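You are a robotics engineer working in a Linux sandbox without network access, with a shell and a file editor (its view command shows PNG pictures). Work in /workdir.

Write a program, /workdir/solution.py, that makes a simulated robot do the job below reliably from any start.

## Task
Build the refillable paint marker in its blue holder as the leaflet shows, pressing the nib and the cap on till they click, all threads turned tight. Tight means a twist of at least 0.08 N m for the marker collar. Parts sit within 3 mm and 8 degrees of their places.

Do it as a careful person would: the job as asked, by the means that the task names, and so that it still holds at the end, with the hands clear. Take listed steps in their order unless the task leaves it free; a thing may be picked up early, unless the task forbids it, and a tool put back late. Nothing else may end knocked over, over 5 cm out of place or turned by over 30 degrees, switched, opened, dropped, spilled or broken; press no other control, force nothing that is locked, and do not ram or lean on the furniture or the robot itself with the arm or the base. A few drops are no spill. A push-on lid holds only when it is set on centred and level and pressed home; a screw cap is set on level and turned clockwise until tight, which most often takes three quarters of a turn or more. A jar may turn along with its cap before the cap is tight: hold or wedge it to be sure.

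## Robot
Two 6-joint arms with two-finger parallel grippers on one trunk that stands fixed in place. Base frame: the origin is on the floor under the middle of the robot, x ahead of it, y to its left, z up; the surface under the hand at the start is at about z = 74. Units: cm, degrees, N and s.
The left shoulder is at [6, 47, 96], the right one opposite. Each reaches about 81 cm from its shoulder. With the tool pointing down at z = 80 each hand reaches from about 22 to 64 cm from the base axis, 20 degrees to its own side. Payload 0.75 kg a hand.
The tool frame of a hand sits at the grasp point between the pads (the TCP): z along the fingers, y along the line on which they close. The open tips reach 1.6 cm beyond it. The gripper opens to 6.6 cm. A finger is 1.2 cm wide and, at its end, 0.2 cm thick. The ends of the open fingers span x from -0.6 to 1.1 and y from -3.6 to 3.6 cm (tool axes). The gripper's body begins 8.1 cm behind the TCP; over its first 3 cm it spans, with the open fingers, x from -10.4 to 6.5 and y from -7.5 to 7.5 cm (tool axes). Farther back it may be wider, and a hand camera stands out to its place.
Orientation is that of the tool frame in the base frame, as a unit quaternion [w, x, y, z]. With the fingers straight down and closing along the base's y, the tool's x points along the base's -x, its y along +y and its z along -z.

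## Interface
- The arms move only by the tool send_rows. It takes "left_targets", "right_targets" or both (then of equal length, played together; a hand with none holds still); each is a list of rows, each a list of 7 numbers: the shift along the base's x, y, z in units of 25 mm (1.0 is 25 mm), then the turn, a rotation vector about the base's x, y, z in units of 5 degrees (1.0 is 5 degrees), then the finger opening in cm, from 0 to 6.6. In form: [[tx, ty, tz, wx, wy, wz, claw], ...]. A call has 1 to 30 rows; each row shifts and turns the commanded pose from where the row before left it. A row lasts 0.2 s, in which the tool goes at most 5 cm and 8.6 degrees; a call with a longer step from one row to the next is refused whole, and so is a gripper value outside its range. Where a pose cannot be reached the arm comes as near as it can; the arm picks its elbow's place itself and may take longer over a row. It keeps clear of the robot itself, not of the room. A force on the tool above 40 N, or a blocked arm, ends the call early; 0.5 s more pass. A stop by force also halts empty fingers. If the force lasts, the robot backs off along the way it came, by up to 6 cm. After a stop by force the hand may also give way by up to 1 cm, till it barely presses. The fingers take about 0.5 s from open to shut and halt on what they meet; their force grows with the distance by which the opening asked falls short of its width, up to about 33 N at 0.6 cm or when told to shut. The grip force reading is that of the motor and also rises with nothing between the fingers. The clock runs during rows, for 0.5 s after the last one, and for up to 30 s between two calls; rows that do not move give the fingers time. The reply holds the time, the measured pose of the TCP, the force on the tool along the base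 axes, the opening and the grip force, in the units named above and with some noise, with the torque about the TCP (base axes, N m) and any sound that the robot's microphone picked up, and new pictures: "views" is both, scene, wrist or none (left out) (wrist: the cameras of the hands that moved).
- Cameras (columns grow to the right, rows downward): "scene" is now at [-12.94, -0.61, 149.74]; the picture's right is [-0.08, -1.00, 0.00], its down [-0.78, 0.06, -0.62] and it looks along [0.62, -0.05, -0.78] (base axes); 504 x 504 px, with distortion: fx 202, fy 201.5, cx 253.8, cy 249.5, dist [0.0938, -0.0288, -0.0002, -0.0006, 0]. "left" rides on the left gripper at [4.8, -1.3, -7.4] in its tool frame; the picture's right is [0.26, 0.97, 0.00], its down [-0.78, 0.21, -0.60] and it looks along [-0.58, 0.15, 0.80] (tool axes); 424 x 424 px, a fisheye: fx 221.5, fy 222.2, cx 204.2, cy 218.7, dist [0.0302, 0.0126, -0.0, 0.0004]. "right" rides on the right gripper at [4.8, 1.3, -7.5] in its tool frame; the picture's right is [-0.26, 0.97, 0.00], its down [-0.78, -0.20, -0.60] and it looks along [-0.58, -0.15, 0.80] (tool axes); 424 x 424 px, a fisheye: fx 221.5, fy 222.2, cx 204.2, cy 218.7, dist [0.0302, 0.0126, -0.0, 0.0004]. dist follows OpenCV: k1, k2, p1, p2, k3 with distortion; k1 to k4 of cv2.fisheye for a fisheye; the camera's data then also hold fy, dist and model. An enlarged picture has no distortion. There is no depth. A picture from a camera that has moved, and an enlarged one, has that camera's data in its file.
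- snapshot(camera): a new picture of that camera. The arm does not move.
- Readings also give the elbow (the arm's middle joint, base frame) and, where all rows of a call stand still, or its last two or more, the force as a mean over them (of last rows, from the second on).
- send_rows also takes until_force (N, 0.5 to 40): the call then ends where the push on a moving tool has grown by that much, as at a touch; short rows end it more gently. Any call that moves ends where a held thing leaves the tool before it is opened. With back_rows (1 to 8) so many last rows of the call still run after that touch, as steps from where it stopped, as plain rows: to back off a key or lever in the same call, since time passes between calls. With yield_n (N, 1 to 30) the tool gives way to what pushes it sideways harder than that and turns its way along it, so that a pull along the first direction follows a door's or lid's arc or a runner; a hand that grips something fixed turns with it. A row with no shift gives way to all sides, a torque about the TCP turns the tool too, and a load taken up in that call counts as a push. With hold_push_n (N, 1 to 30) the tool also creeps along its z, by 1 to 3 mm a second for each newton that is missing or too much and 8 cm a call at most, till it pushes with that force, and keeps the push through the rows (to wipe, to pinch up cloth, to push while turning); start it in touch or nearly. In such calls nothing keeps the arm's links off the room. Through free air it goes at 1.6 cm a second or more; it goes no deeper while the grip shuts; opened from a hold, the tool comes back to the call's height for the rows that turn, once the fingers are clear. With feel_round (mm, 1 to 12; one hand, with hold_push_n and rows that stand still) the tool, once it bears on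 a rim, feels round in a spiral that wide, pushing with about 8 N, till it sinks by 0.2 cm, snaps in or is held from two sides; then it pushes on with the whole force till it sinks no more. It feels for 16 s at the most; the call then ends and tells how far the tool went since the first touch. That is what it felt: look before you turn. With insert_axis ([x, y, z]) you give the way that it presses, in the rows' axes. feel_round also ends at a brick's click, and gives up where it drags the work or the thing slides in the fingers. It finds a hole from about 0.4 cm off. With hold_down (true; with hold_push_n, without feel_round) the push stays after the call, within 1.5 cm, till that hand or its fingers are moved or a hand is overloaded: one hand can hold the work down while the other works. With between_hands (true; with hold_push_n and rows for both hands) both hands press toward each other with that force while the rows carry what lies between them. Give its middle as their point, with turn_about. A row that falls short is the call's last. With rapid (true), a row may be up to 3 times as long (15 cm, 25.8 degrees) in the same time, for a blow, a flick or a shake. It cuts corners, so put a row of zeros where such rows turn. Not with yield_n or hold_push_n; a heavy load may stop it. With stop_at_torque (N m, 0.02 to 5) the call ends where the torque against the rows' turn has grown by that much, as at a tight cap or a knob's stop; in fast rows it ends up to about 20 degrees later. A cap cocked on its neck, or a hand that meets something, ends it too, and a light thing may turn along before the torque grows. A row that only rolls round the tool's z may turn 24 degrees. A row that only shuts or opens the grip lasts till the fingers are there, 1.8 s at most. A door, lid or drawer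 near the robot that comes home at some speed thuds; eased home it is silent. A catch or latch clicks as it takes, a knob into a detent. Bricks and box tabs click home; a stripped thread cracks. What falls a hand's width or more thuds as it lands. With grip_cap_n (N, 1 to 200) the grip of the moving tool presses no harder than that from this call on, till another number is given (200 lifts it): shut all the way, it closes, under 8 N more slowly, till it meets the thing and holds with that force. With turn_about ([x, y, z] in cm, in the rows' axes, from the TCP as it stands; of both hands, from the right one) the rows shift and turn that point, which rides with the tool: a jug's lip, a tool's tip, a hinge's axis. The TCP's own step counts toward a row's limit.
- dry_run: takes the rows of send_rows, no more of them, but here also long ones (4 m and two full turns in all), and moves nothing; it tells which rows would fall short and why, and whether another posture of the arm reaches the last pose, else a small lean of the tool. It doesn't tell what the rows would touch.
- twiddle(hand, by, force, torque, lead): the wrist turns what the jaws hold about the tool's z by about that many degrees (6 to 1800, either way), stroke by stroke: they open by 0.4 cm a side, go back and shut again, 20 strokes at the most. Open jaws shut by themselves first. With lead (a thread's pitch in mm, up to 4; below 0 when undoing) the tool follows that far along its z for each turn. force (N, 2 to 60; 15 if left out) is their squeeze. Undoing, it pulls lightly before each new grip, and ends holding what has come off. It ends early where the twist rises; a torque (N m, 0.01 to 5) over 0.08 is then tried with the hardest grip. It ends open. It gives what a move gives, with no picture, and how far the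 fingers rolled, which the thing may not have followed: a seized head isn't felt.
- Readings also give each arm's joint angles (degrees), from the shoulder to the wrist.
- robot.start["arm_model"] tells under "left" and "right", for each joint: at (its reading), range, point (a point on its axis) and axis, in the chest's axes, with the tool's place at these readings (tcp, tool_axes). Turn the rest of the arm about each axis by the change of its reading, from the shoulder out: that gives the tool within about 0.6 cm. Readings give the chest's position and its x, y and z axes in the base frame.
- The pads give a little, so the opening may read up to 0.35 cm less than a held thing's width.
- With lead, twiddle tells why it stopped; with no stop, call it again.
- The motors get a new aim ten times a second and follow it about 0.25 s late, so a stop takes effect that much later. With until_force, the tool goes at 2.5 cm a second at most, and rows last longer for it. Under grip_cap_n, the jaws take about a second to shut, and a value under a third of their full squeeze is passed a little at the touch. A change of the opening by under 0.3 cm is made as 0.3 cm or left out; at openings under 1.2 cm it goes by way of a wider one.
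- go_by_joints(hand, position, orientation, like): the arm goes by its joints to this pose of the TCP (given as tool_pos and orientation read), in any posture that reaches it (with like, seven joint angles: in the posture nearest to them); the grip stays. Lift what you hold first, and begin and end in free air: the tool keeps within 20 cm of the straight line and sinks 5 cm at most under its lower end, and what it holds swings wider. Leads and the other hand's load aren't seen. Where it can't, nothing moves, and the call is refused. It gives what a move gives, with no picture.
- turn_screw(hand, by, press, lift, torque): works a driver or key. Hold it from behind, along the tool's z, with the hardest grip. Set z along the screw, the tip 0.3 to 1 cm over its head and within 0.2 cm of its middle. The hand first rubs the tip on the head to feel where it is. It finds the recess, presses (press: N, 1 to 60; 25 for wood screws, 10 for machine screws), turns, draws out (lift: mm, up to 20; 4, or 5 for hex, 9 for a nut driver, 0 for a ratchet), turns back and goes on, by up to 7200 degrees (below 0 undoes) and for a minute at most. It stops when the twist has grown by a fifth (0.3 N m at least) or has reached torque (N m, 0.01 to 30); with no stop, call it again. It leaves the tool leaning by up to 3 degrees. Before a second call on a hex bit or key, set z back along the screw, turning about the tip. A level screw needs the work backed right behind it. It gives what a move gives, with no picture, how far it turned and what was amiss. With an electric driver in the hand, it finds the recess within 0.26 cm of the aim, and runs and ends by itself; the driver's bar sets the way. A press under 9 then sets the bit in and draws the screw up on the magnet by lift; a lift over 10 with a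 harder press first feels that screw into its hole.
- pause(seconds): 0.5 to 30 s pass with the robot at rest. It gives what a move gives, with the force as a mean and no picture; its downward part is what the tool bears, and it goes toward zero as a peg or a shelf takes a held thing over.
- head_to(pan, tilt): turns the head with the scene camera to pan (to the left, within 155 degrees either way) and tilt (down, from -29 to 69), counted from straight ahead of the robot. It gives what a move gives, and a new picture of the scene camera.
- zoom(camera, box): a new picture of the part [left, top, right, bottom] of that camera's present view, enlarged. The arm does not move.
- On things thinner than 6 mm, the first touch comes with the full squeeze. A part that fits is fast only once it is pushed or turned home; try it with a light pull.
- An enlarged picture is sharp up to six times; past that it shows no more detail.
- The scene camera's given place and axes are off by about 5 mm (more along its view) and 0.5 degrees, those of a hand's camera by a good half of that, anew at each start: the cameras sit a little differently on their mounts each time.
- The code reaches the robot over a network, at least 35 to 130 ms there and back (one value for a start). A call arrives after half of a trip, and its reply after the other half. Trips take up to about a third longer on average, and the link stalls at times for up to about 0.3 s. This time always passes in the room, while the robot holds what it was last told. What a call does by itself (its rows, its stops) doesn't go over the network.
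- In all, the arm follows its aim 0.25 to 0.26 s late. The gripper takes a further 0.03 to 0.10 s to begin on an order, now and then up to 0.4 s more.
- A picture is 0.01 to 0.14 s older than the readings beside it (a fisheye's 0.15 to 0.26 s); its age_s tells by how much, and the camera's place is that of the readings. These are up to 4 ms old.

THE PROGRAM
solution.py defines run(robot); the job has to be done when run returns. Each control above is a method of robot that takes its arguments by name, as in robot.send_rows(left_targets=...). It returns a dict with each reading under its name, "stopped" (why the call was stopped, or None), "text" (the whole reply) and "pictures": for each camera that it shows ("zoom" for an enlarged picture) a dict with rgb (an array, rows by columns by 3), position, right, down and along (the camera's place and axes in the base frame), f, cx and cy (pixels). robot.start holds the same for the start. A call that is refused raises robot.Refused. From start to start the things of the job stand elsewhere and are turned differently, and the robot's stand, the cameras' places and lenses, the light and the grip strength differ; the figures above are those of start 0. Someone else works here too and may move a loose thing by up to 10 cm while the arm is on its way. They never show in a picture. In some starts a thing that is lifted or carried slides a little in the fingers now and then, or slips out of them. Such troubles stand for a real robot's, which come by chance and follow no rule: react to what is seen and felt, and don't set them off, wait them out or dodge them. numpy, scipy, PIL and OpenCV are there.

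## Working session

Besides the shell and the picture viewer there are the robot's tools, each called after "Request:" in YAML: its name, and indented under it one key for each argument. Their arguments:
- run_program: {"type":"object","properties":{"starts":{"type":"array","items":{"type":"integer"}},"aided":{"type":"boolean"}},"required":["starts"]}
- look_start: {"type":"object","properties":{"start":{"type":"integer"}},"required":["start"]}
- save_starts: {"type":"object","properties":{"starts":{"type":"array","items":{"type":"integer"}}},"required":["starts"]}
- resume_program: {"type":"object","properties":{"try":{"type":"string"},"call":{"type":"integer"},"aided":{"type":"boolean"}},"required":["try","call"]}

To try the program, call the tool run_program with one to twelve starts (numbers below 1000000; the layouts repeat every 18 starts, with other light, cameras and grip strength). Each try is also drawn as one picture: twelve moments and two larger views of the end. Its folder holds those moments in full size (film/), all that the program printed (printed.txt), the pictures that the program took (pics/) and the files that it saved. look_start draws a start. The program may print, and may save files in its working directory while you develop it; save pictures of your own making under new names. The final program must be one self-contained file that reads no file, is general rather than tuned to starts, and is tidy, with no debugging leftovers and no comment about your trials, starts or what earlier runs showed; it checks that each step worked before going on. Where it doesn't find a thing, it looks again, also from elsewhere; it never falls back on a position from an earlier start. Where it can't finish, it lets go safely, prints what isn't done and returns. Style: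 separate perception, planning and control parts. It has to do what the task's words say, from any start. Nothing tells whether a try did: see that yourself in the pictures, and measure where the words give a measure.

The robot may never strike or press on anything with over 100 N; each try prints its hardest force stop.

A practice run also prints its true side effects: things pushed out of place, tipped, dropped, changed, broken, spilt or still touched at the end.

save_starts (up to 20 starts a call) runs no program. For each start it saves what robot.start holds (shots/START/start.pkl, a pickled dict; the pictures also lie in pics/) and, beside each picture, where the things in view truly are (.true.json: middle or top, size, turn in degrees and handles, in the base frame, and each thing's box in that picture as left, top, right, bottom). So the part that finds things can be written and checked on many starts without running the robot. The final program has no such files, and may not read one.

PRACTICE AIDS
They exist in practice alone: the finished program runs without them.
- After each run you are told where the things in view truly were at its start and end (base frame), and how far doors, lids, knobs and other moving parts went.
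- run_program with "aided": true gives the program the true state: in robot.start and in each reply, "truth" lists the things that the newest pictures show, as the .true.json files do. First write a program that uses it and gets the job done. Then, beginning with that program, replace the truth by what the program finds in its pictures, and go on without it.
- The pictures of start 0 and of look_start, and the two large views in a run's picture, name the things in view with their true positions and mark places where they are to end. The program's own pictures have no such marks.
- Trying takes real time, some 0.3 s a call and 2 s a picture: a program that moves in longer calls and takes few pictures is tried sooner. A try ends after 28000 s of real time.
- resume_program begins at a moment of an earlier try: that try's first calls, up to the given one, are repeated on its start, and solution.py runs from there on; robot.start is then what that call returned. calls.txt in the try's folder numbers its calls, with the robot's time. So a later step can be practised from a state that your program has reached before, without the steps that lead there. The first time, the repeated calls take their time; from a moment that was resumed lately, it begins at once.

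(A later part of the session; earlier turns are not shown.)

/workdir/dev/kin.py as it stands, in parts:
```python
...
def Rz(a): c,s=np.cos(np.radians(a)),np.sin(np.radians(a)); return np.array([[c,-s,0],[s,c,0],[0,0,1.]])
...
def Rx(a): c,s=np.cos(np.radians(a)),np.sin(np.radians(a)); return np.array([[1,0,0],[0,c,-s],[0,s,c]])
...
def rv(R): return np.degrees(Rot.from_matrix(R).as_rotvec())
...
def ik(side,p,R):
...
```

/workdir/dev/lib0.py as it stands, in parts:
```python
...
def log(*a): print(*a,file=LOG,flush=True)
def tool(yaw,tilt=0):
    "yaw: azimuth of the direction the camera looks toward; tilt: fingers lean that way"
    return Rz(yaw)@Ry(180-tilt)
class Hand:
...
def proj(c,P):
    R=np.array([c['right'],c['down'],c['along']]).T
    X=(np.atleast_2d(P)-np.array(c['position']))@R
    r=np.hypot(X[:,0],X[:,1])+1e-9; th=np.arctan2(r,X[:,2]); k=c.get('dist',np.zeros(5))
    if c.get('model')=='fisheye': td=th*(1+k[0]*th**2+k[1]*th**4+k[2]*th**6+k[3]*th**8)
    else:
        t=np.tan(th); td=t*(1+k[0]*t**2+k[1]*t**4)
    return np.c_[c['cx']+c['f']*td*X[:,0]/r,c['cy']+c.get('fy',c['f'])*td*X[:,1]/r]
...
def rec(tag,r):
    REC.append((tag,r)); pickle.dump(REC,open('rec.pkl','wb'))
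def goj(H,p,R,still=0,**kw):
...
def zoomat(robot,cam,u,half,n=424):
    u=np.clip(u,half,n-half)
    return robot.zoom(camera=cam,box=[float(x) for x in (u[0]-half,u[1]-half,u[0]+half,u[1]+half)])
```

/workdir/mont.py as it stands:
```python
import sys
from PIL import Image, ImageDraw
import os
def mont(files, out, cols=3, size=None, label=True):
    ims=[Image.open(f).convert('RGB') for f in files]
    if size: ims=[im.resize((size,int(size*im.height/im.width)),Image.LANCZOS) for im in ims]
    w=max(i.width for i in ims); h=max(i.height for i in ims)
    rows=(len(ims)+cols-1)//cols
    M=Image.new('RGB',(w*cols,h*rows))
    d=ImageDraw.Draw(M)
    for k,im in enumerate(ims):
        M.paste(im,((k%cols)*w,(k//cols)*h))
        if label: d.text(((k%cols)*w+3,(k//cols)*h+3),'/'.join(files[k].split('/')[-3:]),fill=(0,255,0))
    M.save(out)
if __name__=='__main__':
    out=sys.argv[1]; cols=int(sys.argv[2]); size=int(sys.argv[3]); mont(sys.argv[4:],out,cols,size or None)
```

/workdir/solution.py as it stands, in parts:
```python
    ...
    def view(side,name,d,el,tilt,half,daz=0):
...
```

View /workdir/tmp/m.png

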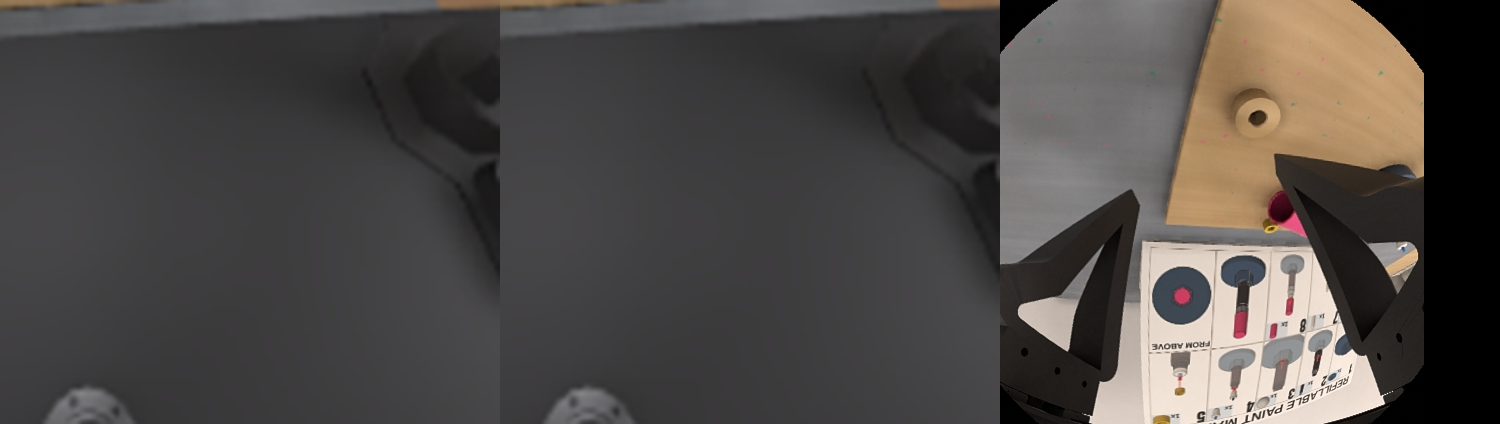

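```bash
mkdir -p /workdir/src && cd /workdir && cat > src/00_geometry.py <<'EOF'
"""Builds the refillable paint marker in its holder.

Parts of this file: geometry, models, perception, planning, control, the job.
Units are cm, degrees, N and s. A pose is a 4 x 4 matrix.
"""
import cv2
import numpy as np
from scipy.spatial.transform import Rotation

# ======================================================================
# Geometry
# ======================================================================

UP = np.array([0.0, 0.0, 1.0])


def unit(v):
    v = np.asarray(v, float)
    return v / (np.linalg.norm(v, axis=-1, keepdims=True) + 1e-12)


def rot_y(angle):
    c, s = np.cos(np.radians(angle)), np.sin(np.radians(angle))
    return np.array([[c, 0, s], [0, 1, 0], [-s, 0, c]])


def rot_z(angle):
    c, s = np.cos(np.radians(angle)), np.sin(np.radians(angle))
    return np.array([[c, -s, 0], [s, c, 0], [0, 0, 1]])


def from_rotvec(vector):
    return cv2.Rodrigues(np.radians(np.asarray(vector, float)))[0]


def to_rotvec(matrix):
    return np.degrees(Rotation.from_matrix(matrix).as_rotvec())


def pose_of(position=(0, 0, 0), rotation=None):
    pose = np.eye(4)
    pose[:3, 3] = position
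    if rotation is not None:
        pose[:3, :3] = rotation
    return pose


def inverse(pose):
    return pose_of(-pose[:3, :3].T @ pose[:3, 3], pose[:3, :3].T)


def apply(pose, points):
    return np.asarray(points, float) @ pose[:3, :3].T + pose[:3, 3]


def shifted(pose, shift):
    return pose_of(pose[:3, 3] + shift, pose[:3, :3])


def turned(pose, rotation, about):
    return pose_of(about + rotation @ (pose[:3, 3] - about), rotation @ pose[:3, :3])


def raised(pose, height):
    """The pose moved along its own z."""
    return shifted(pose, pose[:3, 2] * height)


def angle_between(a, b):
    return float(np.degrees(np.arccos(np.clip(unit(a) @ unit(b), -1, 1))))


def aligning(a, b):
    """The smallest rotation that takes direction a to direction b."""
    return from_rotvec(unit(np.cross(a, b)) * angle_between(a, b))


def azimuth(v):
    return float(np.degrees(np.arctan2(v[1], v[0])))


def wrapped(angle, period=360.0):
    return (angle + period / 2) % period - period / 2


def flat_distance(a, b):
    return float(np.hypot(a[0] - b[0], a[1] - b[1]))
EOF
cat > dev/vis0.py <<'EOF'
exec(open('/workdir/src/00_geometry.py').read())
HEX = np.array([[np.cos(a), np.sin(a)] for a in np.radians([30, 90, 150])])

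class Solid:
    """A turned or six-sided solid. The profile runs from the foot outward, up and inward again;
    each of its points is (radius, height, whether an edge shows there, colour of the face that follows)."""
    CELL = 0.02

    def __init__(self, profile, hexagon=False):
        self.hexagon = hexagon
        self.rz = np.array([p[:2] for p in profile], float)
        self.marked = [p[2] for p in profile]
        self.colours = [p[3] for p in profile]
        step = np.roll(self.rz, -1, axis=0) - self.rz
        self.lengths = np.linalg.norm(step, axis=1)
        self.normals = unit(np.c_[step[:, 1], -step[:, 0]])
        self.low, self.high = self.rz[:, 1].min(), self.rz[:, 1].max()
        self.radius = self.rz[:, 0].max() * (1.155 if hexagon else 1)
        cells = np.round((self.rz - [0, self.low]) / self.CELL).astype(np.int32) + [0, 2]
        grid = np.zeros(cells.max(axis=0)[::-1] + 4, np.uint8)
        cv2.fillPoly(grid, [cells], 1)
        self.grid = cv2.erode(grid, np.ones((3, 3), np.uint8)) > 0

    def contains(self, points):
        flat = points[..., :2]
        r = np.abs(flat @ HEX.T).max(axis=-1) if self.hexagon else np.hypot(flat[..., 0], flat[..., 1])
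        column = np.minimum(r / self.CELL + 0.5, self.grid.shape[1] - 1).astype(int)
        row = np.clip((points[..., 2] - self.low) / self.CELL + 2.5, 0, self.grid.shape[0] - 1).astype(int)
        return self.grid[row, column]

    def hides(self, points, eye):
        rays = unit(eye - points)
        to_middle = np.array([0, 0, (self.low + self.high) / 2]) - points
        along = (to_middle * rays).sum(axis=1)
        chord = self.radius ** 2 + (self.high - self.low) ** 2 / 4 - (to_middle ** 2).sum(axis=1) + along ** 2
        half = np.sqrt(np.maximum(chord, 0))
        near = (chord > 0) & (along + half > 0)
        hidden = np.zeros(len(points), bool)
        if near.any():
            first, last = np.maximum(along - half, 0.05)[near], (along + half)[near]
            t = first[:, None] + (last - first)[:, None] * np.linspace(0, 1, 70) ** 1.3
            hidden[near] = self.contains(points[near, None] + t[..., None] * rays[near, None]).any(axis=1)
        return hidden

    def ring(self, r, z, angles):
        """Points round the solid, with the outward and the running direction at each."""
        facing = np.floor(angles / (np.pi / 3)) * np.pi / 3 + np.pi / 6 if self.hexagon else angles
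        out = np.c_[np.cos(facing), np.sin(facing), 0 * facing]
        run = np.c_[-out[:, 1], out[:, 0], 0 * facing]
        return out * r + run * (r * np.tan(angles - facing))[:, None] + UP * z, out, run

    def faces_eye(self, k, points, out, eye):
        return ((eye - points) * (out * self.normals[k, 0] + UP * self.normals[k, 1])).sum(axis=1) > 0

    def edges(self, eye, spacing):
        """Points and directions of the edges turned to the eye, and whether each lies on an outline."""
        found = []
        for k, (r, z) in enumerate(self.rz):
            if r > 0:
                count = 6 * max(2, int(r * 1.05 / spacing))
                points, out, run = self.ring(r, z, (np.arange(count) + 0.5) * 2 * np.pi / count)
                before, after = (self.faces_eye(j, points, out, eye) for j in (k - 1, k))
                keep = (before | after) if self.marked[k] else (before ^ after)
                found.append((points[keep], run[keep], (before ^ after)[keep]))
            r2, z2 = self.rz[(k + 1) % len(self.rz)]
            count = int(self.lengths[k] / spacing + 0.5)
            if self.normals[k, 0] == 0 or r + r2 == 0 or count == 0:
                continue
            for angle, outline in self.seams(k, eye):
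                ends = [self.ring(a, b, np.array([angle]))[0][0] for a, b in ((r, z), (r2, z2))]
                points = ends[0] + np.outer((np.arange(count) + 0.5) / count, ends[1] - ends[0])
                found.append((points, np.tile(unit(ends[1] - ends[0]), (count, 1)), np.full(count, outline)))
        return [np.concatenate(x) for x in zip(*found)]

    def seams(self, k, eye):
        """Angles round the axis at which face k shows a lengthwise edge."""
        (r, z), (nr, nz) = self.rz[k], self.normals[k]
        if self.hexagon:
            seen = self.faces_eye(k, *self.ring(r, z, (np.arange(6) + 0.5) * np.pi / 3)[:2], eye)
            return [(j * np.pi / 3, seen[j - 1] ^ seen[j]) for j in range(6) if seen[j - 1] or seen[j]]
        c = (nr * r - nz * (eye[2] - z)) / (nr * np.hypot(eye[0], eye[1]) + 1e-9)
        if nr < 0 or abs(c) >= 1:
            return []
        return [(np.arctan2(eye[1], eye[0]) + s * np.arccos(c), True) for s in (1, -1)]


class View:
    """A picture with its camera."""

    def __init__(self, picture, pose=None):
        self.rgb = np.asarray(picture['rgb'])
        self.size = self.rgb.shape[0]
        self.focal = np.array([picture['f'], picture.get('fy', picture['f'])], float)
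        self.centre = np.array([picture['cx'], picture['cy']], float)
        self.model, self.dist = picture.get('model'), picture.get('dist')
        axes = np.array([picture['right'], picture['down'], picture['along']], float).T
        self.pose = pose_of(picture['position'], Rotation.from_matrix(axes).as_matrix()) if pose is None else pose
        smooth = cv2.GaussianBlur(self.rgb.astype(np.float32), (0, 0), 1.0)
        self.slopes = [cv2.Sobel(smooth, cv2.CV_32F, 1 - k, k, scale=0.125) for k in (0, 1)]

    @property
    def eye(self):
        return self.pose[:3, 3]

    def project(self, points):
        local = (np.asarray(points, float) - self.eye) @ self.pose[:3, :3]
        off = np.hypot(local[..., 0], local[..., 1]) + 1e-12
        t = np.arctan2(off, local[..., 2])
        if self.model == 'fisheye':
            t = t * np.polyval(np.r_[self.dist[3::-1], 1], t * t)
        else:
            t = np.tan(np.minimum(t, 1.5))
            if self.model:
                t = t * np.polyval(np.r_[self.dist[1::-1], 1], np.minimum(t * t, 2))
        return self.centre + self.focal * local[..., :2] * (t / off)[..., None]

    def within(self, pixels, margin=3):
        return ((pixels > margin) & (pixels < self.size - 1 - margin)).all(axis=-1)

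    def sample(self, image, pixels):
        return cv2.remap(image, pixels.astype(np.float32), None, cv2.INTER_LINEAR, borderMode=cv2.BORDER_REPLICATE)

    def normals(self, points, directions):
        along = unit(self.project(points + 0.01 * directions) - self.project(points))
        return np.c_[along[:, 1], -along[:, 0]]

    def find_edges(self, pixels, normals, reach):
        """How far along each normal the likeliest edge lies, and its strength."""
        offsets = np.arange(-np.ceil(reach) - 1, np.ceil(reach) + 1.1, 0.5)
        at = pixels[:, None] + offsets[:, None] * normals[:, None]
        gx, gy = (self.sample(s, at) for s in self.slopes)
        nx, ny = normals[:, 0, None, None], normals[:, 1, None, None]
        across, along = np.linalg.norm(gx * nx + gy * ny, axis=2), np.linalg.norm(gy * nx - gx * ny, axis=2)
        peak = (across[:, 2:-2] >= across[:, 1:-3]) & (across[:, 2:-2] > across[:, 3:-1])
        strength = np.where(peak, np.maximum(across - 1.5 * along, 0)[:, 2:-2], 0)
        best = np.argmax(strength / (strength + 6) * np.exp(-(offsets[2:-2] / reach) ** 2), axis=1)
        rows = np.arange(len(best))
        a, b, c = (across[rows, best + k] for k in (0, 2, 4))
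        return offsets[best + 2] + np.clip((a - c) / (2 * (a - 2 * b + c) - 1e-6), -0.5, 0.5), strength[rows, best]


def visible_edges(solids, pose, view, spacing, hiders=()):
    eye = apply(inverse(pose), view.eye)
    points, runs, outline = (np.concatenate(x) for x in zip(*(s.edges(eye, spacing) for s in solids)))
    keep = np.ones(len(points), bool)
    for s in solids:
        keep[keep] = ~s.hides(points[keep], eye)
    points, runs = apply(pose, points), runs @ pose[:3, :3].T
    for s, at in hiders:
        back = inverse(at)
        keep[keep] = ~s.hides(apply(back, points[keep]), apply(back, view.eye))
    return points[keep], runs[keep], outline[keep]

def draw(view, sets, scale=2, box=None):
    im=cv2.resize(view.rgb,None,fx=scale,fy=scale,interpolation=cv2.INTER_CUBIC)
    for pts,col in sets:
        for u in view.project(pts):
            if np.abs(u).max()<5000: cv2.circle(im,tuple(np.round(((u+.5)*scale-.5)*16).astype(int)),12,col,-1,cv2.LINE_AA,4)
    if box is not None: im=im[int(box[1]*scale):int(box[3]*scale),int(box[0]*scale):int(box[2]*scale)]
    return im
def save(ims,fn,cols=3,size=None):
    if size: ims=[cv2.resize(i,(size,size),interpolation=cv2.INTER_AREA) for i in ims]
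    h=max(i.shape[0] for i in ims); w=max(i.shape[1] for i in ims)
    M=np.zeros((h*((len(ims)+cols-1)//cols),w*cols,3),np.uint8)
    for k,i in enumerate(ims): M[k//cols*h:k//cols*h+i.shape[0],k%cols*w:k%cols*w+i.shape[1]]=i
    cv2.imwrite(fn,M[...,::-1])
import json
def loadpic(fn):
    fn=fn.replace('.png','').replace('.json','')
    d=json.load(open(fn+'.json')); d['rgb']=cv2.imread(fn+'.png')[...,::-1].copy(); return d
np.set_printoptions(precision=3,suppress=True,linewidth=200)
EOF
cat > dev/t2.py <<'EOF'
exec(open('/workdir/dev/vis0.py').read())
import glob
ims=[]
def grid(fn,box,scale):
    v=loadpic(fn)['rgb']; v=(255*(v/255.)**.6).astype(np.uint8)
    im=cv2.resize(v,None,fx=scale,fy=scale,interpolation=cv2.INTER_CUBIC)
    for k in range(0,424,20):
        p=int((k+.5)*scale)
        for j in range(0,424,20): cv2.circle(im,(p,int((j+.5)*scale)),1,(0,255,0),-1)
    im=im[box[1]*scale:box[3]*scale,box[0]*scale:box[2]*scale].copy()
    for k in range(0,424,40):
        cv2.putText(im,str(k),((k-box[0])*scale,10),0,.4,(255,255,0)); cv2.putText(im,str(k),(0,(k-box[1])*scale+5),0,.4,(255,255,0))
    return im
R='runs/006_start0/pics/'
save([grid(R+'036_zoom',(200,120,380,360),3),grid(R+'041_zoom',(160,90,340,370),3),grid(R+'024_zoom',(120,90,300,370),3)],'tmp/m.png')
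for f in sorted(glob.glob(R+'*zoom.json'))[:3]: print(open(f).read())
EOF
python3 dev/t2.py
```

```text
{"position": [34.1, -32.01, 87.21], "right": [-0.2545, 0.9613, 0.1058], "down": [0.5474, 0.0531, 0.8352], "along": [0.7972, 0.2705, -0.5397], "f": 655.0, "cx": 121.4, "cy": 308.2, "age_s": 0.204}
{"position": [42.66, -24.55, 85.27], "right": [-0.318, 0.9387, 0.1328], "down": [0.4436, 0.0235, 0.8959], "along": [0.8379, 0.3438, -0.4239], "f": 996.5, "cx": 125.2, "cy": 611.0, "age_s": 0.202}
{"position": [36.69, -15.84, 89.46], "right": [-0.5405, 0.8306, 0.1343], "down": [0.4106, 0.121, 0.9037], "along": [0.7343, 0.5436, -0.4065], "f": 302.2, "cx": 177.5, "cy": 409.4, "age_s": 0.189}
```

View /workdir/tmp/m.png

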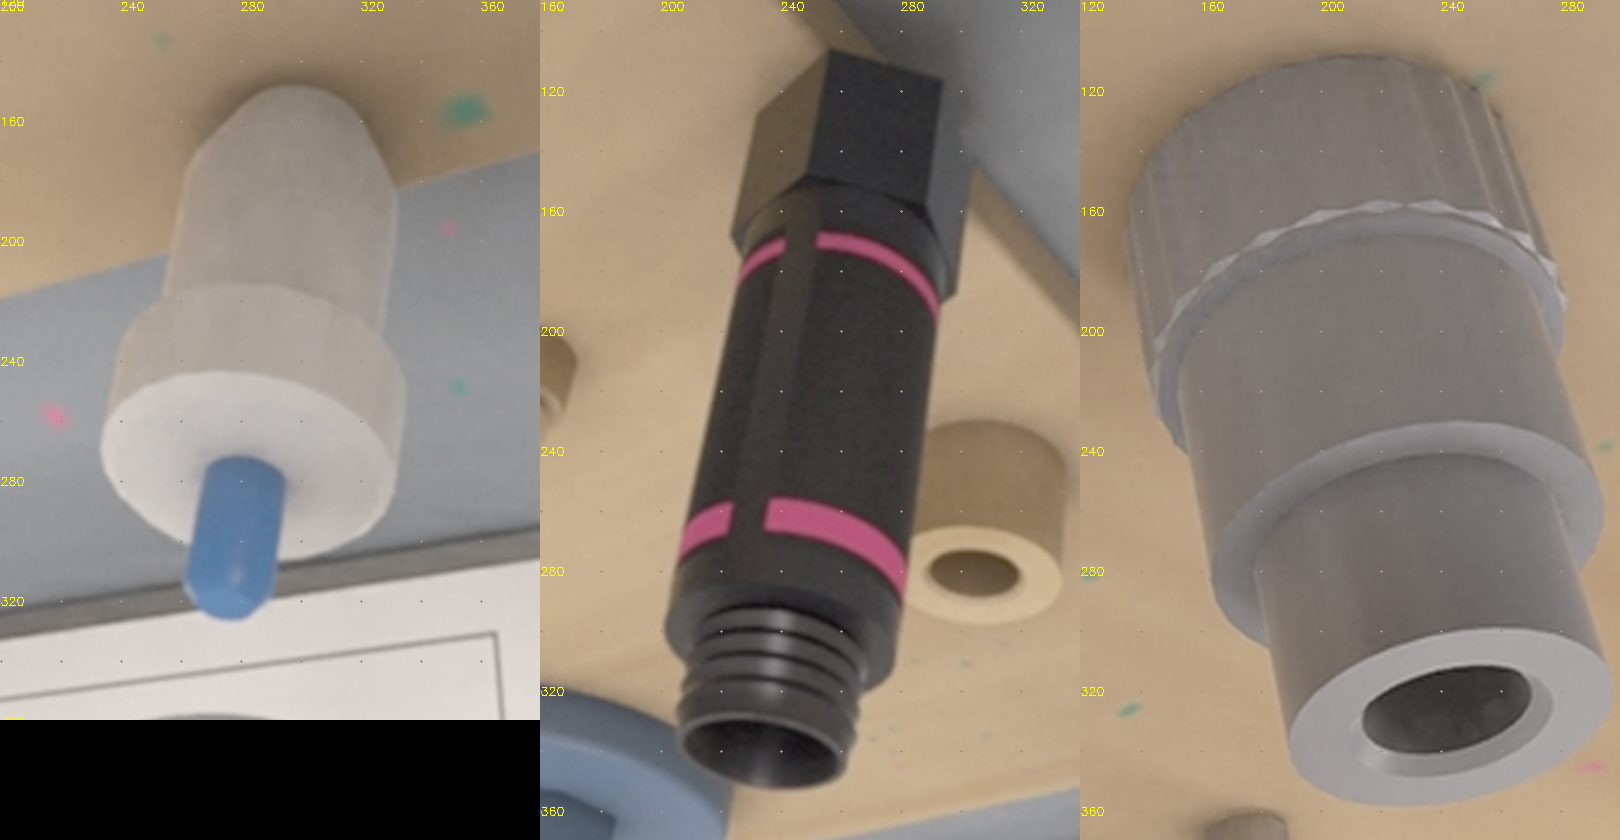

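```bash
cd /workdir && cat >> dev/vis0.py <<'EOF'

def moved(pose, twist, about):
    return shifted(turned(pose, from_rotvec(twist[3:]), about), twist[:3])

def fit0(solids, pose, views, sig, reaches=(10,7,5,3,2,2), hiders=(), spacing=0.08):
    about=apply(pose,[0,0,max(s.high for s in solids)/2]); B=np.diag(sig); x=np.zeros(6)
    for reach in reaches:
        cur=moved(pose,B@x,about); J=[];d=[];w=[]
        for v in views:
            P,T,_=visible_edges(solids,cur,v,spacing,hiders); u=v.project(P); k=v.within(u); P,T,u=P[k],T[k],u[k]
            n=v.normals(P,T); o,s=v.find_edges(u,n,reach)
            L=apply(inverse(cur),P)
            J.append(np.array([((v.project(apply(moved(pose,B@(x+1e-3*e),about),L))-u)*n).sum(1)/1e-3 for e in np.eye(6)]).T); d.append(o); w.append(s/(s+3))
        J,d,w=map(np.concatenate,(J,d,w)); dx=np.zeros(6)
        for it in range(5):
            r=d-J@dx; W=w/(1+(r/(reach*(.6 if it<2 else .3)))**2)**2*30/len(d)*4
            dx=np.linalg.solve(J.T@(J*W[:,None])+np.eye(6),J.T@(W*d)-x)
        x=x+dx
    return moved(pose,B@x,about), np.mean((np.abs(r)<1)&(w>.3))

def search0(solids,pose,v,reach,scales=(.88,.91,.94,.97,1,1.03,1.06,1.09,1.12),hiders=()):
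    P,T,ol=visible_edges(solids,pose,v,0.15,hiders); n=v.normals(P,T); u=v.project(P)
    c=apply(pose,[0,0,max(s.high for s in solids)/2]); uc=v.project(c)
    bins=np.round(np.arctan2(n[:,1],n[:,0])/(np.pi/8)).astype(int)%8
    gx,gy=v.slopes; maps=[]; pad=reach//2+300
    for b in range(8):
        cx,sy=np.cos(b*np.pi/8),np.sin(b*np.pi/8)
        s=np.maximum(np.linalg.norm(gx*cx+gy*sy,axis=2)-1.5*np.linalg.norm(gy*cx-gx*sy,axis=2),0)
        s=cv2.GaussianBlur(cv2.dilate((s/(s+3)).astype(np.float32),np.ones((3,3))),(0,0),1.5)[::2,::2]
        maps.append(np.pad(s,pad))
    best=(-1,); R=reach//2
    for sc in scales:
        q=np.clip(np.round((uc+(u-uc)*sc)/2).astype(int),-290,500)+pad; S=np.zeros((2*R+1,2*R+1),np.float32)
        for (x,y),b in zip(q,bins): S+=maps[b][y-R:y+R+1,x-R:x+R+1]
        iy,ix=np.unravel_index(S.argmax(),S.shape)
        if S.max()>best[0]: best=(S.max(),sc,np.array([ix-R,iy-R])*2)
    _,sc,sh=best
    z=((c-v.eye)@v.pose[:3,2])/sc
    c2=apply(v.pose,np.r_[(uc+sh-v.centre)/v.focal,1]*z)
    return shifted(turned(pose,aligning(c-v.eye,c2-v.eye),c),c2-c)
EOF
cat > dev/shape.py <<'EOF'
exec(open('/workdir/dev/vis0.py').read())
from scipy.spatial import cKDTree
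def prof(*rows): return [(r[0],r[1],len(r)<3 or r[2],'x') for r in rows]
SHAPES={
'nib':(dict(r=.48,rb=.40,hb=.1,h1=2.75,r2=.36,h2=3.1,rt=.13),lambda p:[Solid(prof((0,0),(p['rb'],0),(p['r'],p['hb'],0),(p['r'],p['h1'],0),(p['r2'],p['h2'],0),(p['rt'],3.3,0),(0,3.3)))]),
'ring':(dict(h=.9,ri=.37,rc=.45,hc=.08),lambda p:[Solid(prof((p['ri'],0),(.75,0),(.75,p['h']),(p['rc'],p['h']),(p['ri'],p['h']-p['hc'])))]),
'valve':(dict(rb=.5,hb=.6,r=.78,h1=2.1,rf=1.,h2=2.8,rs=.28,h3=3.85,rt=.15),lambda p:[Solid(prof((0,0),(p['rb'],0),(p['r'],p['hb'],0),(p['r'],p['h1'],0),(p['rf'],p['h1']),(p['rf'],p['h2']),(p['rs'],p['h2']),(p['rs'],p['h3'],0),(p['rt'],4,0),(0,4)))]),
'collar':(dict(r0=1.38,h1=1.6,r1=1.22,h2=3.2,r2=.95,rc=.6,ri=.5,hc=.1),lambda p:[Solid(prof((1.1,0),(p['r0'],0),(p['r0'],p['h1']),(p['r1'],p['h1'],0),(p['r1'],p['h2']),(p['r2'],p['h2']),(p['r2'],4.5),(p['rc'],4.5),(p['ri'],4.5-p['hc']),(p['ri'],3.,0),(1.1,2.8,0)))]),
'barrel':(dict(a=1.4,hh=2.2,r=1.3,p1=3.1,p2=3.35,p3=7.0,p4=7.5,h1=8.2,h2=8.5,rn=.97,rt=.93,ri=.85),lambda p:[Solid(prof((0,0),(p['a'],0),(p['a'],p['hh']),(0,p['hh'])),True),Solid(prof((0,1),(p['r'],1),(p['r'],p['p1']),(p['r'],p['p2']),(p['r'],p['p3']),(p['r'],p['p4']),(p['r'],p['h1'],0),(p['rn'],p['h2'],0),(p['rn'],9.6,0),(p['rt'],9.9,0),(p['ri'],9.9),(p['ri'],2,0),(0,2)))]),
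'holder':(dict(h0=1.2,h=1.4,rt=5.0,ao=1.85,ai=1.47),lambda p:[Solid(prof((0,0),(5.2,0),(5.2,p['h0'],0),(p['rt'],p['h'],0),(0,p['h']))),Solid(prof((0,1),(p['ao'],1,0),(p['ao'],p['h']+.01),(p['ao'],3.8),(p['ai'],3.8),(p['ai'],1.2,0),(0,1.2)),True)]),
'ball':(dict(rp=.8,hp=1.3,zc=1.6),lambda p:[Solid(prof((0,0),(p['rp'],0),(p['rp'],p['hp']),(0,p['hp']))),Solid(prof(*[(.6*np.sin(a)*(1e-6<a<3.14),p['zc']-.6*np.cos(a),0) for a in np.linspace(0,np.pi,17)]))]),
}
def shapefit(name,items,fixed=(),iters=(6,5,4,3,2,2,1.5),p=None):
    p0,mk=SHAPES[name]; p=dict(p or p0); keys=[k for k in p if k not in fixed]
    poses=[x[1] for x in items]
    for reach in iters:
        J=[];D=[];W=[]
        for i,(v,_) in enumerate(items):
            S=mk(p); P,T,_=visible_edges(S,poses[i],v,.04); u=v.project(P); k=v.within(u); P,T,u=P[k],T[k],u[k]
            n=v.normals(P,T); o,s=v.find_edges(u,n,reach); L=apply(inverse(poses[i]),P); ab=P.mean(0)
            j=np.zeros((len(u),len(keys)+6*len(items)))
            for a,e in enumerate(np.eye(6)): j[:,len(keys)+6*i+a]=((v.project(apply(moved(poses[i],e*1e-3,ab),L))-u)*n).sum(1)/1e-3
            for a,key in enumerate(keys):
                S2=mk({**p,key:p[key]+.004}); eye=apply(inverse(poses[i]),v.eye)
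                P2,T2,_=(np.concatenate(x) for x in zip(*(s_.edges(eye,.01) for s_ in S2)))
                dd,ii=cKDTree(np.c_[P2,.02*T2]).query(np.c_[L,.02*T@poses[i][:3,:3]])
                u2=v.project(apply(poses[i],P2[ii])); n2=v.normals(apply(poses[i],P2[ii]),T2[ii]@poses[i][:3,:3].T)
                j[:,a]=np.where(dd<.03,((u2-u)*unit(n+n2)).sum(1)/.004,0)
            J.append(j);D.append(o);W.append(s/(s+3)); items[i]=(v,ab)
        J,D,W=map(np.concatenate,(J,D,W)); dx=np.zeros(J.shape[1])
        damp=np.diag(np.r_[np.ones(len(keys))*400,np.tile([3,3,3,.1,.1,.1],len(items))])
        for it in range(6):
            r=D-J@dx; w=W/(1+(r/(reach*.5))**2)**2; dx=np.linalg.solve(J.T@(J*w[:,None])+damp,J.T@(w*D))
        for a,key in enumerate(keys): p[key]+=dx[a]
        for i in range(len(items)): poses[i]=moved(poses[i],dx[len(keys)+6*i:][:6],items[i][1])
    print(name,{k:round(float(x),3) for k,x in p.items()},'inl',np.mean(np.abs(r)<.7).round(2))
    return p,poses
def show(v,S,T,hiders=(),size=560):
    P=visible_edges(S,T,v,.08,hiders)[0]; u=v.project(P); c=(u.max(0)+u.min(0))/2; h=min((u.max(0)-u.min(0)).max()/2+10,v.size/2-1); c=np.clip(c,h,v.size-h)
    g=v.rgb; v.rgb=(255*(g/255.)**.7).astype(np.uint8)
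    im=draw(v,[(P,(0,255,0))],size/2/h,np.r_[c-h,c+h]); v.rgb=g
    return cv2.resize(im,(size,size))
if __name__=='__main__':
    R='runs/006_start0/pics/'; ims=[]
    for name,fs,xy,yaw in [('ring',['010'],(50.9,-19.3),0),('holder',['015'],(44.5,-7.5),-90),('nib',['019'],(36.9,-5.5),0),('collar',['024'],(30.1,-11.8),0),('ball',['029'],(32.5,6.5),0),('valve',['036'],(51.7,10),0),('barrel',['041','046'],(32.3,14.5),68+30)]:
        p,mk=SHAPES[name]; items=[]
        for f in fs:
            v=View(loadpic(R+f+'_zoom')); best=None
            for dy in ((0,30) if name in('holder','barrel') else (0,)):
                T=search0(mk(p),pose_of([*xy,75.2],rot_z(yaw+dy)),v,130)
                T,q=fit0(mk(p),T,[v],[1,1,1,4,4,4])
                if best is None or q>best[0]: best=(q,T,dy)
            items.append((v,best[1])); print(name,best[0],best[2],best[1][:3,3],best[1][:3,2])
        vs=[i[0] for i in items]
        p,poses=shapefit(name,items)
        for v,T in zip(vs,poses): ims.append(show(v,mk(p),T,size=480))
    save(ims,'tmp/m.png',4)
EOF
time python3 dev/shape.py
```

```text
ring 0.9551282051282052 0 [ 50.621 -19.136  75.687] [-0.023 -0.01   1.   ]
ring {'h': 0.905, 'ri': 0.365, 'rc': 0.445, 'hc': 0.085} inl 0.96
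holder 0.6460732984293194 30 [44.298 -7.3   75.843] [-0.03  -0.03   0.999]
holder {'h0': 1.323, 'h': 1.551, 'rt': 4.928, 'ao': 1.811, 'ai': 1.439} inl 0.84
nib 0.9310344827586207 0 [36.561 -5.39  75.65 ] [0.004 0.016 1.   ]
nib {'r': 0.473, 'rb': 0.389, 'hb': 0.096, 'h1': 2.627, 'r2': 0.373, 'h2': 3.057, 'rt': 0.149} inl 0.99
collar 0.7658227848101266 0 [ 29.768 -11.803  75.789] [-0.024 -0.021  1.   ]
collar {'r0': 1.446, 'h1': 1.577, 'r1': 1.256, 'h2': 3.19, 'r2': 0.977, 'rc': 0.613, 'ri': 0.511, 'hc': 0.104} inl 0.74
ball 0.6644736842105263 0 [32.231  6.843 75.54 ] [-0.033 -0.067  0.997]
ball {'rp': 0.795, 'hp': 1.223, 'zc': 1.672} inl 0.89
valve 0.8412017167381974 0 [52.522 10.991 74.822] [ 0.037 -0.003  0.999]
valve {'rb': 0.52, 'hb': 0.591, 'r': 0.802, 'h1': 2.201, 'rf': 1.024, 'h2': 2.909, 'rs': 0.294, 'h3': 3.881, 'rt': 0.171} inl 0.88
barrel 0.5056818181818182 30 [32.503 15.458 75.126] [0.023 0.006 1.   ]
barrel 0.30381471389645776 0 [32.93  15.178 74.658] [ 0.012 -0.031  0.999]
barrel {'a': 1.565, 'hh': 2.384, 'r': 1.438, 'p1': 2.975, 'p2': 3.253, 'p3': 7.203, 'p4': 7.657, 'h1': 8.412, 'h2': 8.558, 'rn': 1.058, 'rt': 0.971, 'ri': 0.978} inl 0.64
real	0m8.648s
user	0m8.874s
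sys	0m0.601s
```

View /workdir/tmp/m.png

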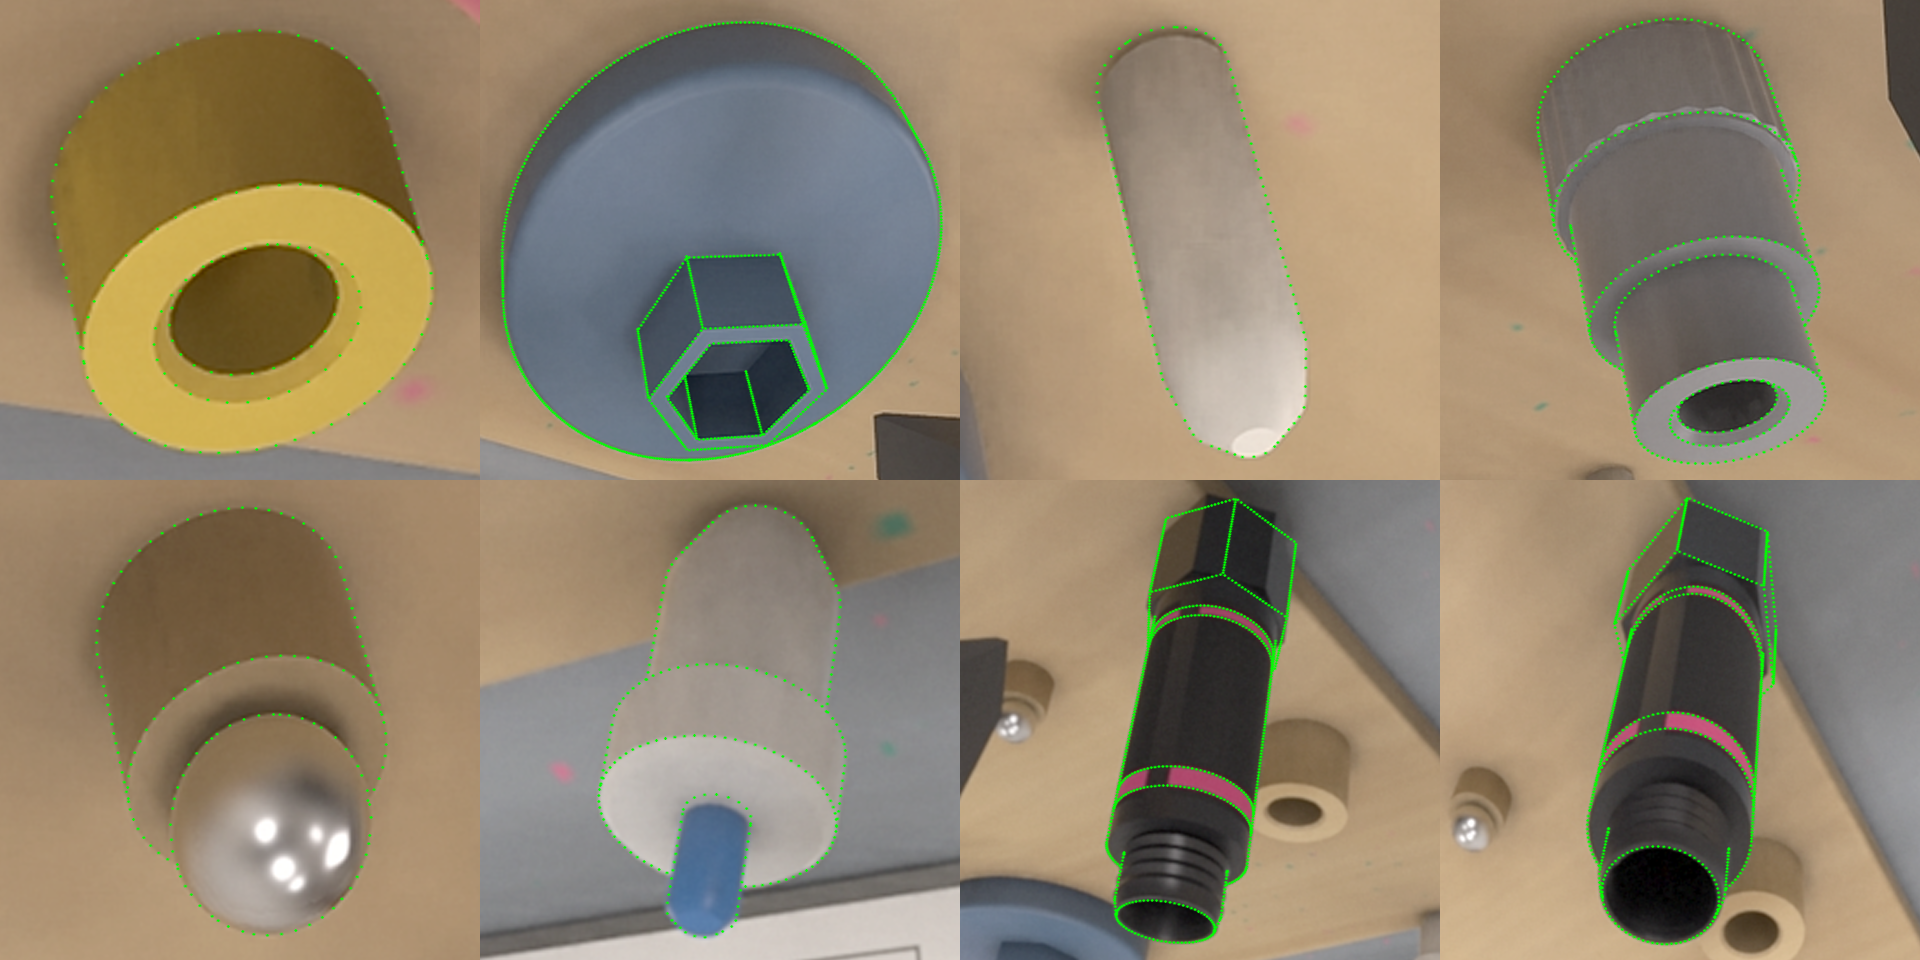

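```bash
cd /workdir && cat >> dev/vis0.py <<'EOF'

from scipy.spatial import ConvexHull
class Block:
    """A convex body given by its corners."""
    def __init__(self, corners):
        self.corners = np.array(corners, float)
        hull = ConvexHull(self.corners)
        self.planes = hull.equations
        self.high = self.corners[:, 2].max()
        self.creases = [(np.intersect1d(hull.simplices[i], hull.simplices[j]), i, j)
                        for i, near in enumerate(hull.neighbors) for j in near
                        if i < j and self.planes[i, :3] @ self.planes[j, :3] < 0.99]

    def hides(self, points, eye):
        depth = points @ self.planes[:, :3].T + self.planes[:, 3] + 0.01
        rate = (eye - points) @ self.planes[:, :3].T
        t = -depth / np.where(np.abs(rate) < 1e-9, 1e-9, rate)
        return np.where(rate < 0, t, 0).max(axis=1) < np.where(rate >= 0, t, 1).min(axis=1)

    def edges(self, eye, spacing):
        seen = self.planes[:, :3] @ eye + self.planes[:, 3] > 0
        found = []
        for ends, i, j in self.creases:
            a, b = self.corners[ends]
            count = max(1, int(np.linalg.norm(b - a) / spacing))
            if seen[i] or seen[j]:
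                found.append((a + np.outer((np.arange(count) + 0.5) / count, b - a),
                              np.tile(unit(b - a), (count, 1)), np.full(count, seen[i] ^ seen[j])))
        return [np.concatenate(x) for x in zip(*found)]
def box(x,y,z): return Block([(a,b,c) for a in x for b in y for c in z])
def _rays(self, pixels):
    xy=(np.asarray(pixels,float)-self.centre)/self.focal; d=np.linalg.norm(xy,axis=-1)+1e-12; t=d
    if self.model:
        for _ in range(8): t=d/np.polyval(np.r_[self.dist[3 if self.model=='fisheye' else 1::-1],1],t*t)
    if self.model!='fisheye': t=np.arctan(t)
    return np.concatenate([xy*(np.sin(t)/d)[...,None],np.cos(t)[...,None]],axis=-1)@self.pose[:3,:3].T
View.rays=_rays
def localise(v,solids,T,spacing=.4):
    "corrects the view's pose from a known body"
    rgb=v.rgb.astype(float); m=((rgb[...,2]>rgb[...,0]*1.45)&(rgb[...,2]>40)&(rgb[...,2]>rgb[...,1]*1.1)).astype(np.uint8)
    best=None
    P,Tn,_=visible_edges(solids,T,v,spacing); gx,gy=v.slopes
    mag=np.sqrt((gx**2+gy**2).sum(2)); mag=cv2.GaussianBlur((mag/(mag+8)).astype(np.float32),(0,0),2)
    g=np.arange(-7,7.1,1.); cands=[]
    for a in g:
        for b in g:
            for c in g[::2]:
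                R=from_rotvec(v.pose[:3,:3]@[a,b,c]); u=v.project(v.eye+(P-v.eye)@R.T); k=v.within(u)
                cands.append((mag[u[k,1].round().astype(int),u[k,0].round().astype(int)].sum(),R))
    cands.sort(key=lambda x:-x[0])
    for _,R in cands[:4]:
        T2,q=fit0(solids,turned(T,R,v.eye),[v],[2,2,2,5,5,5],(10,8,6,4,3,2,2),spacing=spacing)
        if best is None or q>best[0]: best=(q,T2)
    v.pose=T@inverse(best[1])@v.pose
    return best[0]
EOF
cat > solution.py <<'EOF'
import sys; sys.path.insert(0,'/workdir/dev')
from lib0 import *
import shape as S
def run(robot):
    T={x['name'].split()[-1]:np.array(x['centre']) for x in robot.start['truth']}
    rec('start',robot.start)
    Hs={s:Hand(robot,s) for s in ('left','right')}
    p,mk=S.SHAPES['holder']; body=mk({'h0': 1.323, 'h': 1.551, 'rt': 4.928, 'ao': 1.811, 'ai': 1.439})+[S.box((-18,8),(-22.5,22.5),(-1.2,0))]
    TH=S.pose_of([*T['holder'][:2],75.2])
    def view(side,d,yaw,tilt,zoom=(),lean=0):
        H=Hs[side]; R=Rz(yaw)@Rx(lean)@tool(0,tilt); p=T['holder']+d
        q=ik(side,p,R)
        if q is None or q[4]<12 or abs(q[5])>170: log('skip',side,d,yaw,tilt); return
        r=goj(H,p,R,still=2,views='wrist')
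        v=S.View(r['pictures'][side]); p0=v.pose.copy(); ql=S.localise(v,body,TH)
        log(side,d,yaw,tilt,round(ql,2),v.eye-p0[:3,3],rv(v.pose[:3,:3]@p0[:3,:3].T))
        r['fixed']=v.pose; rec((side,'full'),r)
        for name in zoom:
            u=v.project(T[name]); size={'holder':6,'barrel':6,'cap':4,'collar':3.3}.get(name,2.6)
            half=max(33,221*size/np.linalg.norm(T[name]-v.eye))
            if np.linalg.norm(u-v.centre)<215: rec((side,name),zoomat(robot,side,u,half))
    goj(Hs['left'],[25,38,105],tool(-30))
    ALL=['holder','barrel','cap','collar','valve','nib','ring','ball']
    view('right',[-5,-7,14],50,20,ALL)
    view('right',[-8,0,13],20,15,ALL)
    view('right',[-4,-12,14],90,15,ALL)
    for a in [([0,0,15],50,0),([0,0,15],50,30),([0,0,15],0,0),([0,0,15],100,0),([-5,-10,20],45,0),([-5,-10,20],-20,0),([-10,-10,13],60,0),([-3,-5,25],45,10),([-3,-5,15],140,0)]: view('right',*a)
    goj(Hs['right'],[25,-38,105],tool(30))
    view('left',[-3,12,13],-60,20,ALL)
    view('left',[-9,8,13],-30,15,ALL)
    view('left',[4,6,13],-100,15,ALL)
    for a in [([0,0,15],-50,0),([0,0,15],-50,30),([0,0,15],0,0),([0,0,15],-100,0),([-5,10,20],-45,0),([-5,10,20],20,0),([-10,10,13],-60,0),([-3,5,25],-45,10),([-3,5,15],-140,0)]: view('left',*a)
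EOF
```

```text
(no output)
```

Request:
run_program:
  starts: [7]
  aided: true

```text
start 7: the program ran to its end; ended at 81 s after 68 calls; force stops 0; side effects: none; picture: runs/007_start7/film.png
truly, at the start (base frame, cm): marker barrel middle [32.6, -5.2, 80.1], turned -84.0 degrees; mixing ball middle [27.5, 21.5, 76.8], turned 90.0 degrees; marker valve middle [30.6, 14.4, 77.2], turned 96.0 degrees; foam ring middle [46.6, 17.5, 75.6], turned -2.0 degrees; marker collar middle [27.2, -2.4, 77.4], turned -33.0 degrees; felt nib middle [35.4, 15.1, 76.8], turned 17.0 degrees; broad marker cap middle [44.0, -4.4, 78.0], turned 9.0 degrees; marker holder middle [39.5, 7.5, 77.1], turned -90.0 degrees; marker parts board middle [34.5, 7.5, 75.8], turned -90.0 degrees; marker leaflet middle [67.8, 12.0, 87.3], turned -75.0 degrees
truly, at the end (base frame, cm): marker barrel middle [32.6, -5.2, 80.1], turned -84.0 degrees; mixing ball middle [27.5, 21.5, 76.8], turned 90.0 degrees; marker valve middle [30.6, 14.4, 77.2], turned 96.0 degrees; foam ring middle [46.6, 17.5, 75.6], turned -2.0 degrees; marker collar middle [27.2, -2.4, 77.4], turned -33.0 degrees; felt nib middle [35.4, 15.1, 76.8], turned 17.0 degrees; broad marker cap middle [44.0, -4.4, 78.0], turned 9.0 degrees; marker holder middle [39.5, 7.5, 77.1], turned -90.0 degrees; marker parts board middle [34.5, 7.5, 75.8], turned -90.0 degrees; marker leaflet middle [67.8, 12.0, 87.3], turned -75.0 degrees
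```

```bash
cd /workdir; cat runs/007_start7/log.txt | cut -c1-200 | head -40; rm tmp/m.png; python3 mont.py tmp/m.png 10 170 $(ls runs/007_start7/pics/*zoom.png)
```

```text
right [-5, -7, 14] 50 20 0.8 [-0.061  0.088 -0.066] [-0.044 -0.479  1.077]
right [-8, 0, 13] 20 15 0.71 [-0.01   0.071 -0.085] [-0.145 -0.479  0.991]
right [-4, -12, 14] 90 15 0.75 [-0.068  0.054 -0.042] [ 0.126 -0.059  1.297]
skip right [0, 0, 15] 50 0
right [0, 0, 15] 50 30 0.78 [ 0.018  0.053 -0.034] [-0.095 -0.558  1.012]
skip right [0, 0, 15] 0 0
skip right [0, 0, 15] 100 0
right [-5, -10, 20] 45 0 0.77 [-0.08   0.022 -0.129] [ 0.035 -0.119  1.056]
right [-5, -10, 20] -20 0 0.81 [ 0.037 -0.075 -0.041] [-0.113 -0.29   1.017]
right [-10, -10, 13] 60 0 0.72 [-0.12   0.034 -0.118] [ 0.116 -0.152  1.124]
right [-3, -5, 25] 45 10 0.83 [-0.076  0.04  -0.006] [ 0.003 -0.316  0.992]
clock: 32.3
left_tool_pos: [24.82, 38.0, 105.17]
left_orientation: [-0.002, 0.259, 0.966, -0.006]
left_wrist_force: [0.4, -0.8, 1.0]
left_moment: [0.03, 0.01, 0.02]
left_gripper_width: 6.6
left_gripper_force: 0.1
left_joint angles: [24.8, -28.5, 0.0, 118.6, 0.7, 90.1, -5.2]
left_elbow: [-2.2, 50.81, 125.2]
right_tool_pos: [36.39, 2.55, 95.62]
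right_orientation: [-0.02, 0.803, -0.596, -0.004]
right_wrist_force: [-1.2, -1.4, -0.3]
right_moment: [0.06, -0.07, -0.03]
right_gripper_width: 6.6
right_gripper_force: 0.0
right_joint angles: [58.4, 58.8, 0.0, 13.6, 0.2, 105.4, -48.4]
right_elbow: [21.08, -22.51, 106.5]
right hand out of reach, approached as far as the arm can: row 9 (row 9: the arm is stretched; short by 0.4 cm and 4.0 degrees)
right joints allow a turn about the tool's z of: [220.0, -120.0]
chest position: [0.0, 0.0, 96.0]
chest axes: [[1.0, 0.0, 0.0], [0.0, 1.0, 0.0], [0.0, 0.0, 1.0]]
head pan, tilt: [-5.7, 60.5]
right [-3, -5, 15] 140 0 0.81 [-0.167 -0.059  0.037] [0.024 0.169 0.733]
left [-3, 12, 13] -60 20 0.71 [-0.624  0.214  0.615] [-1.098 -1.14   1.455]
left [-9, 8, 13] -30 15 0.73 [-0.981 -0.082  0.662] [-1.946 -1.125  1.086]
left [4, 6, 13] -100 15 0.76 [-0.372  0.339  0.666] [-0.674 -1.163  1.916]
left [0, 0, 15] -50 0 0.81 [-0.789  0.026  0.757] [-1.416 -1.646  1.484]
left [0, 0, 15] -50 30 0.74 [-0.954  0.063  0.728] [-1.688 -0.825  1.364]
left [0, 0, 15] 0 0 0.79 [-0.695 -0.399  0.815] [-1.065 -1.358  1.638]
```

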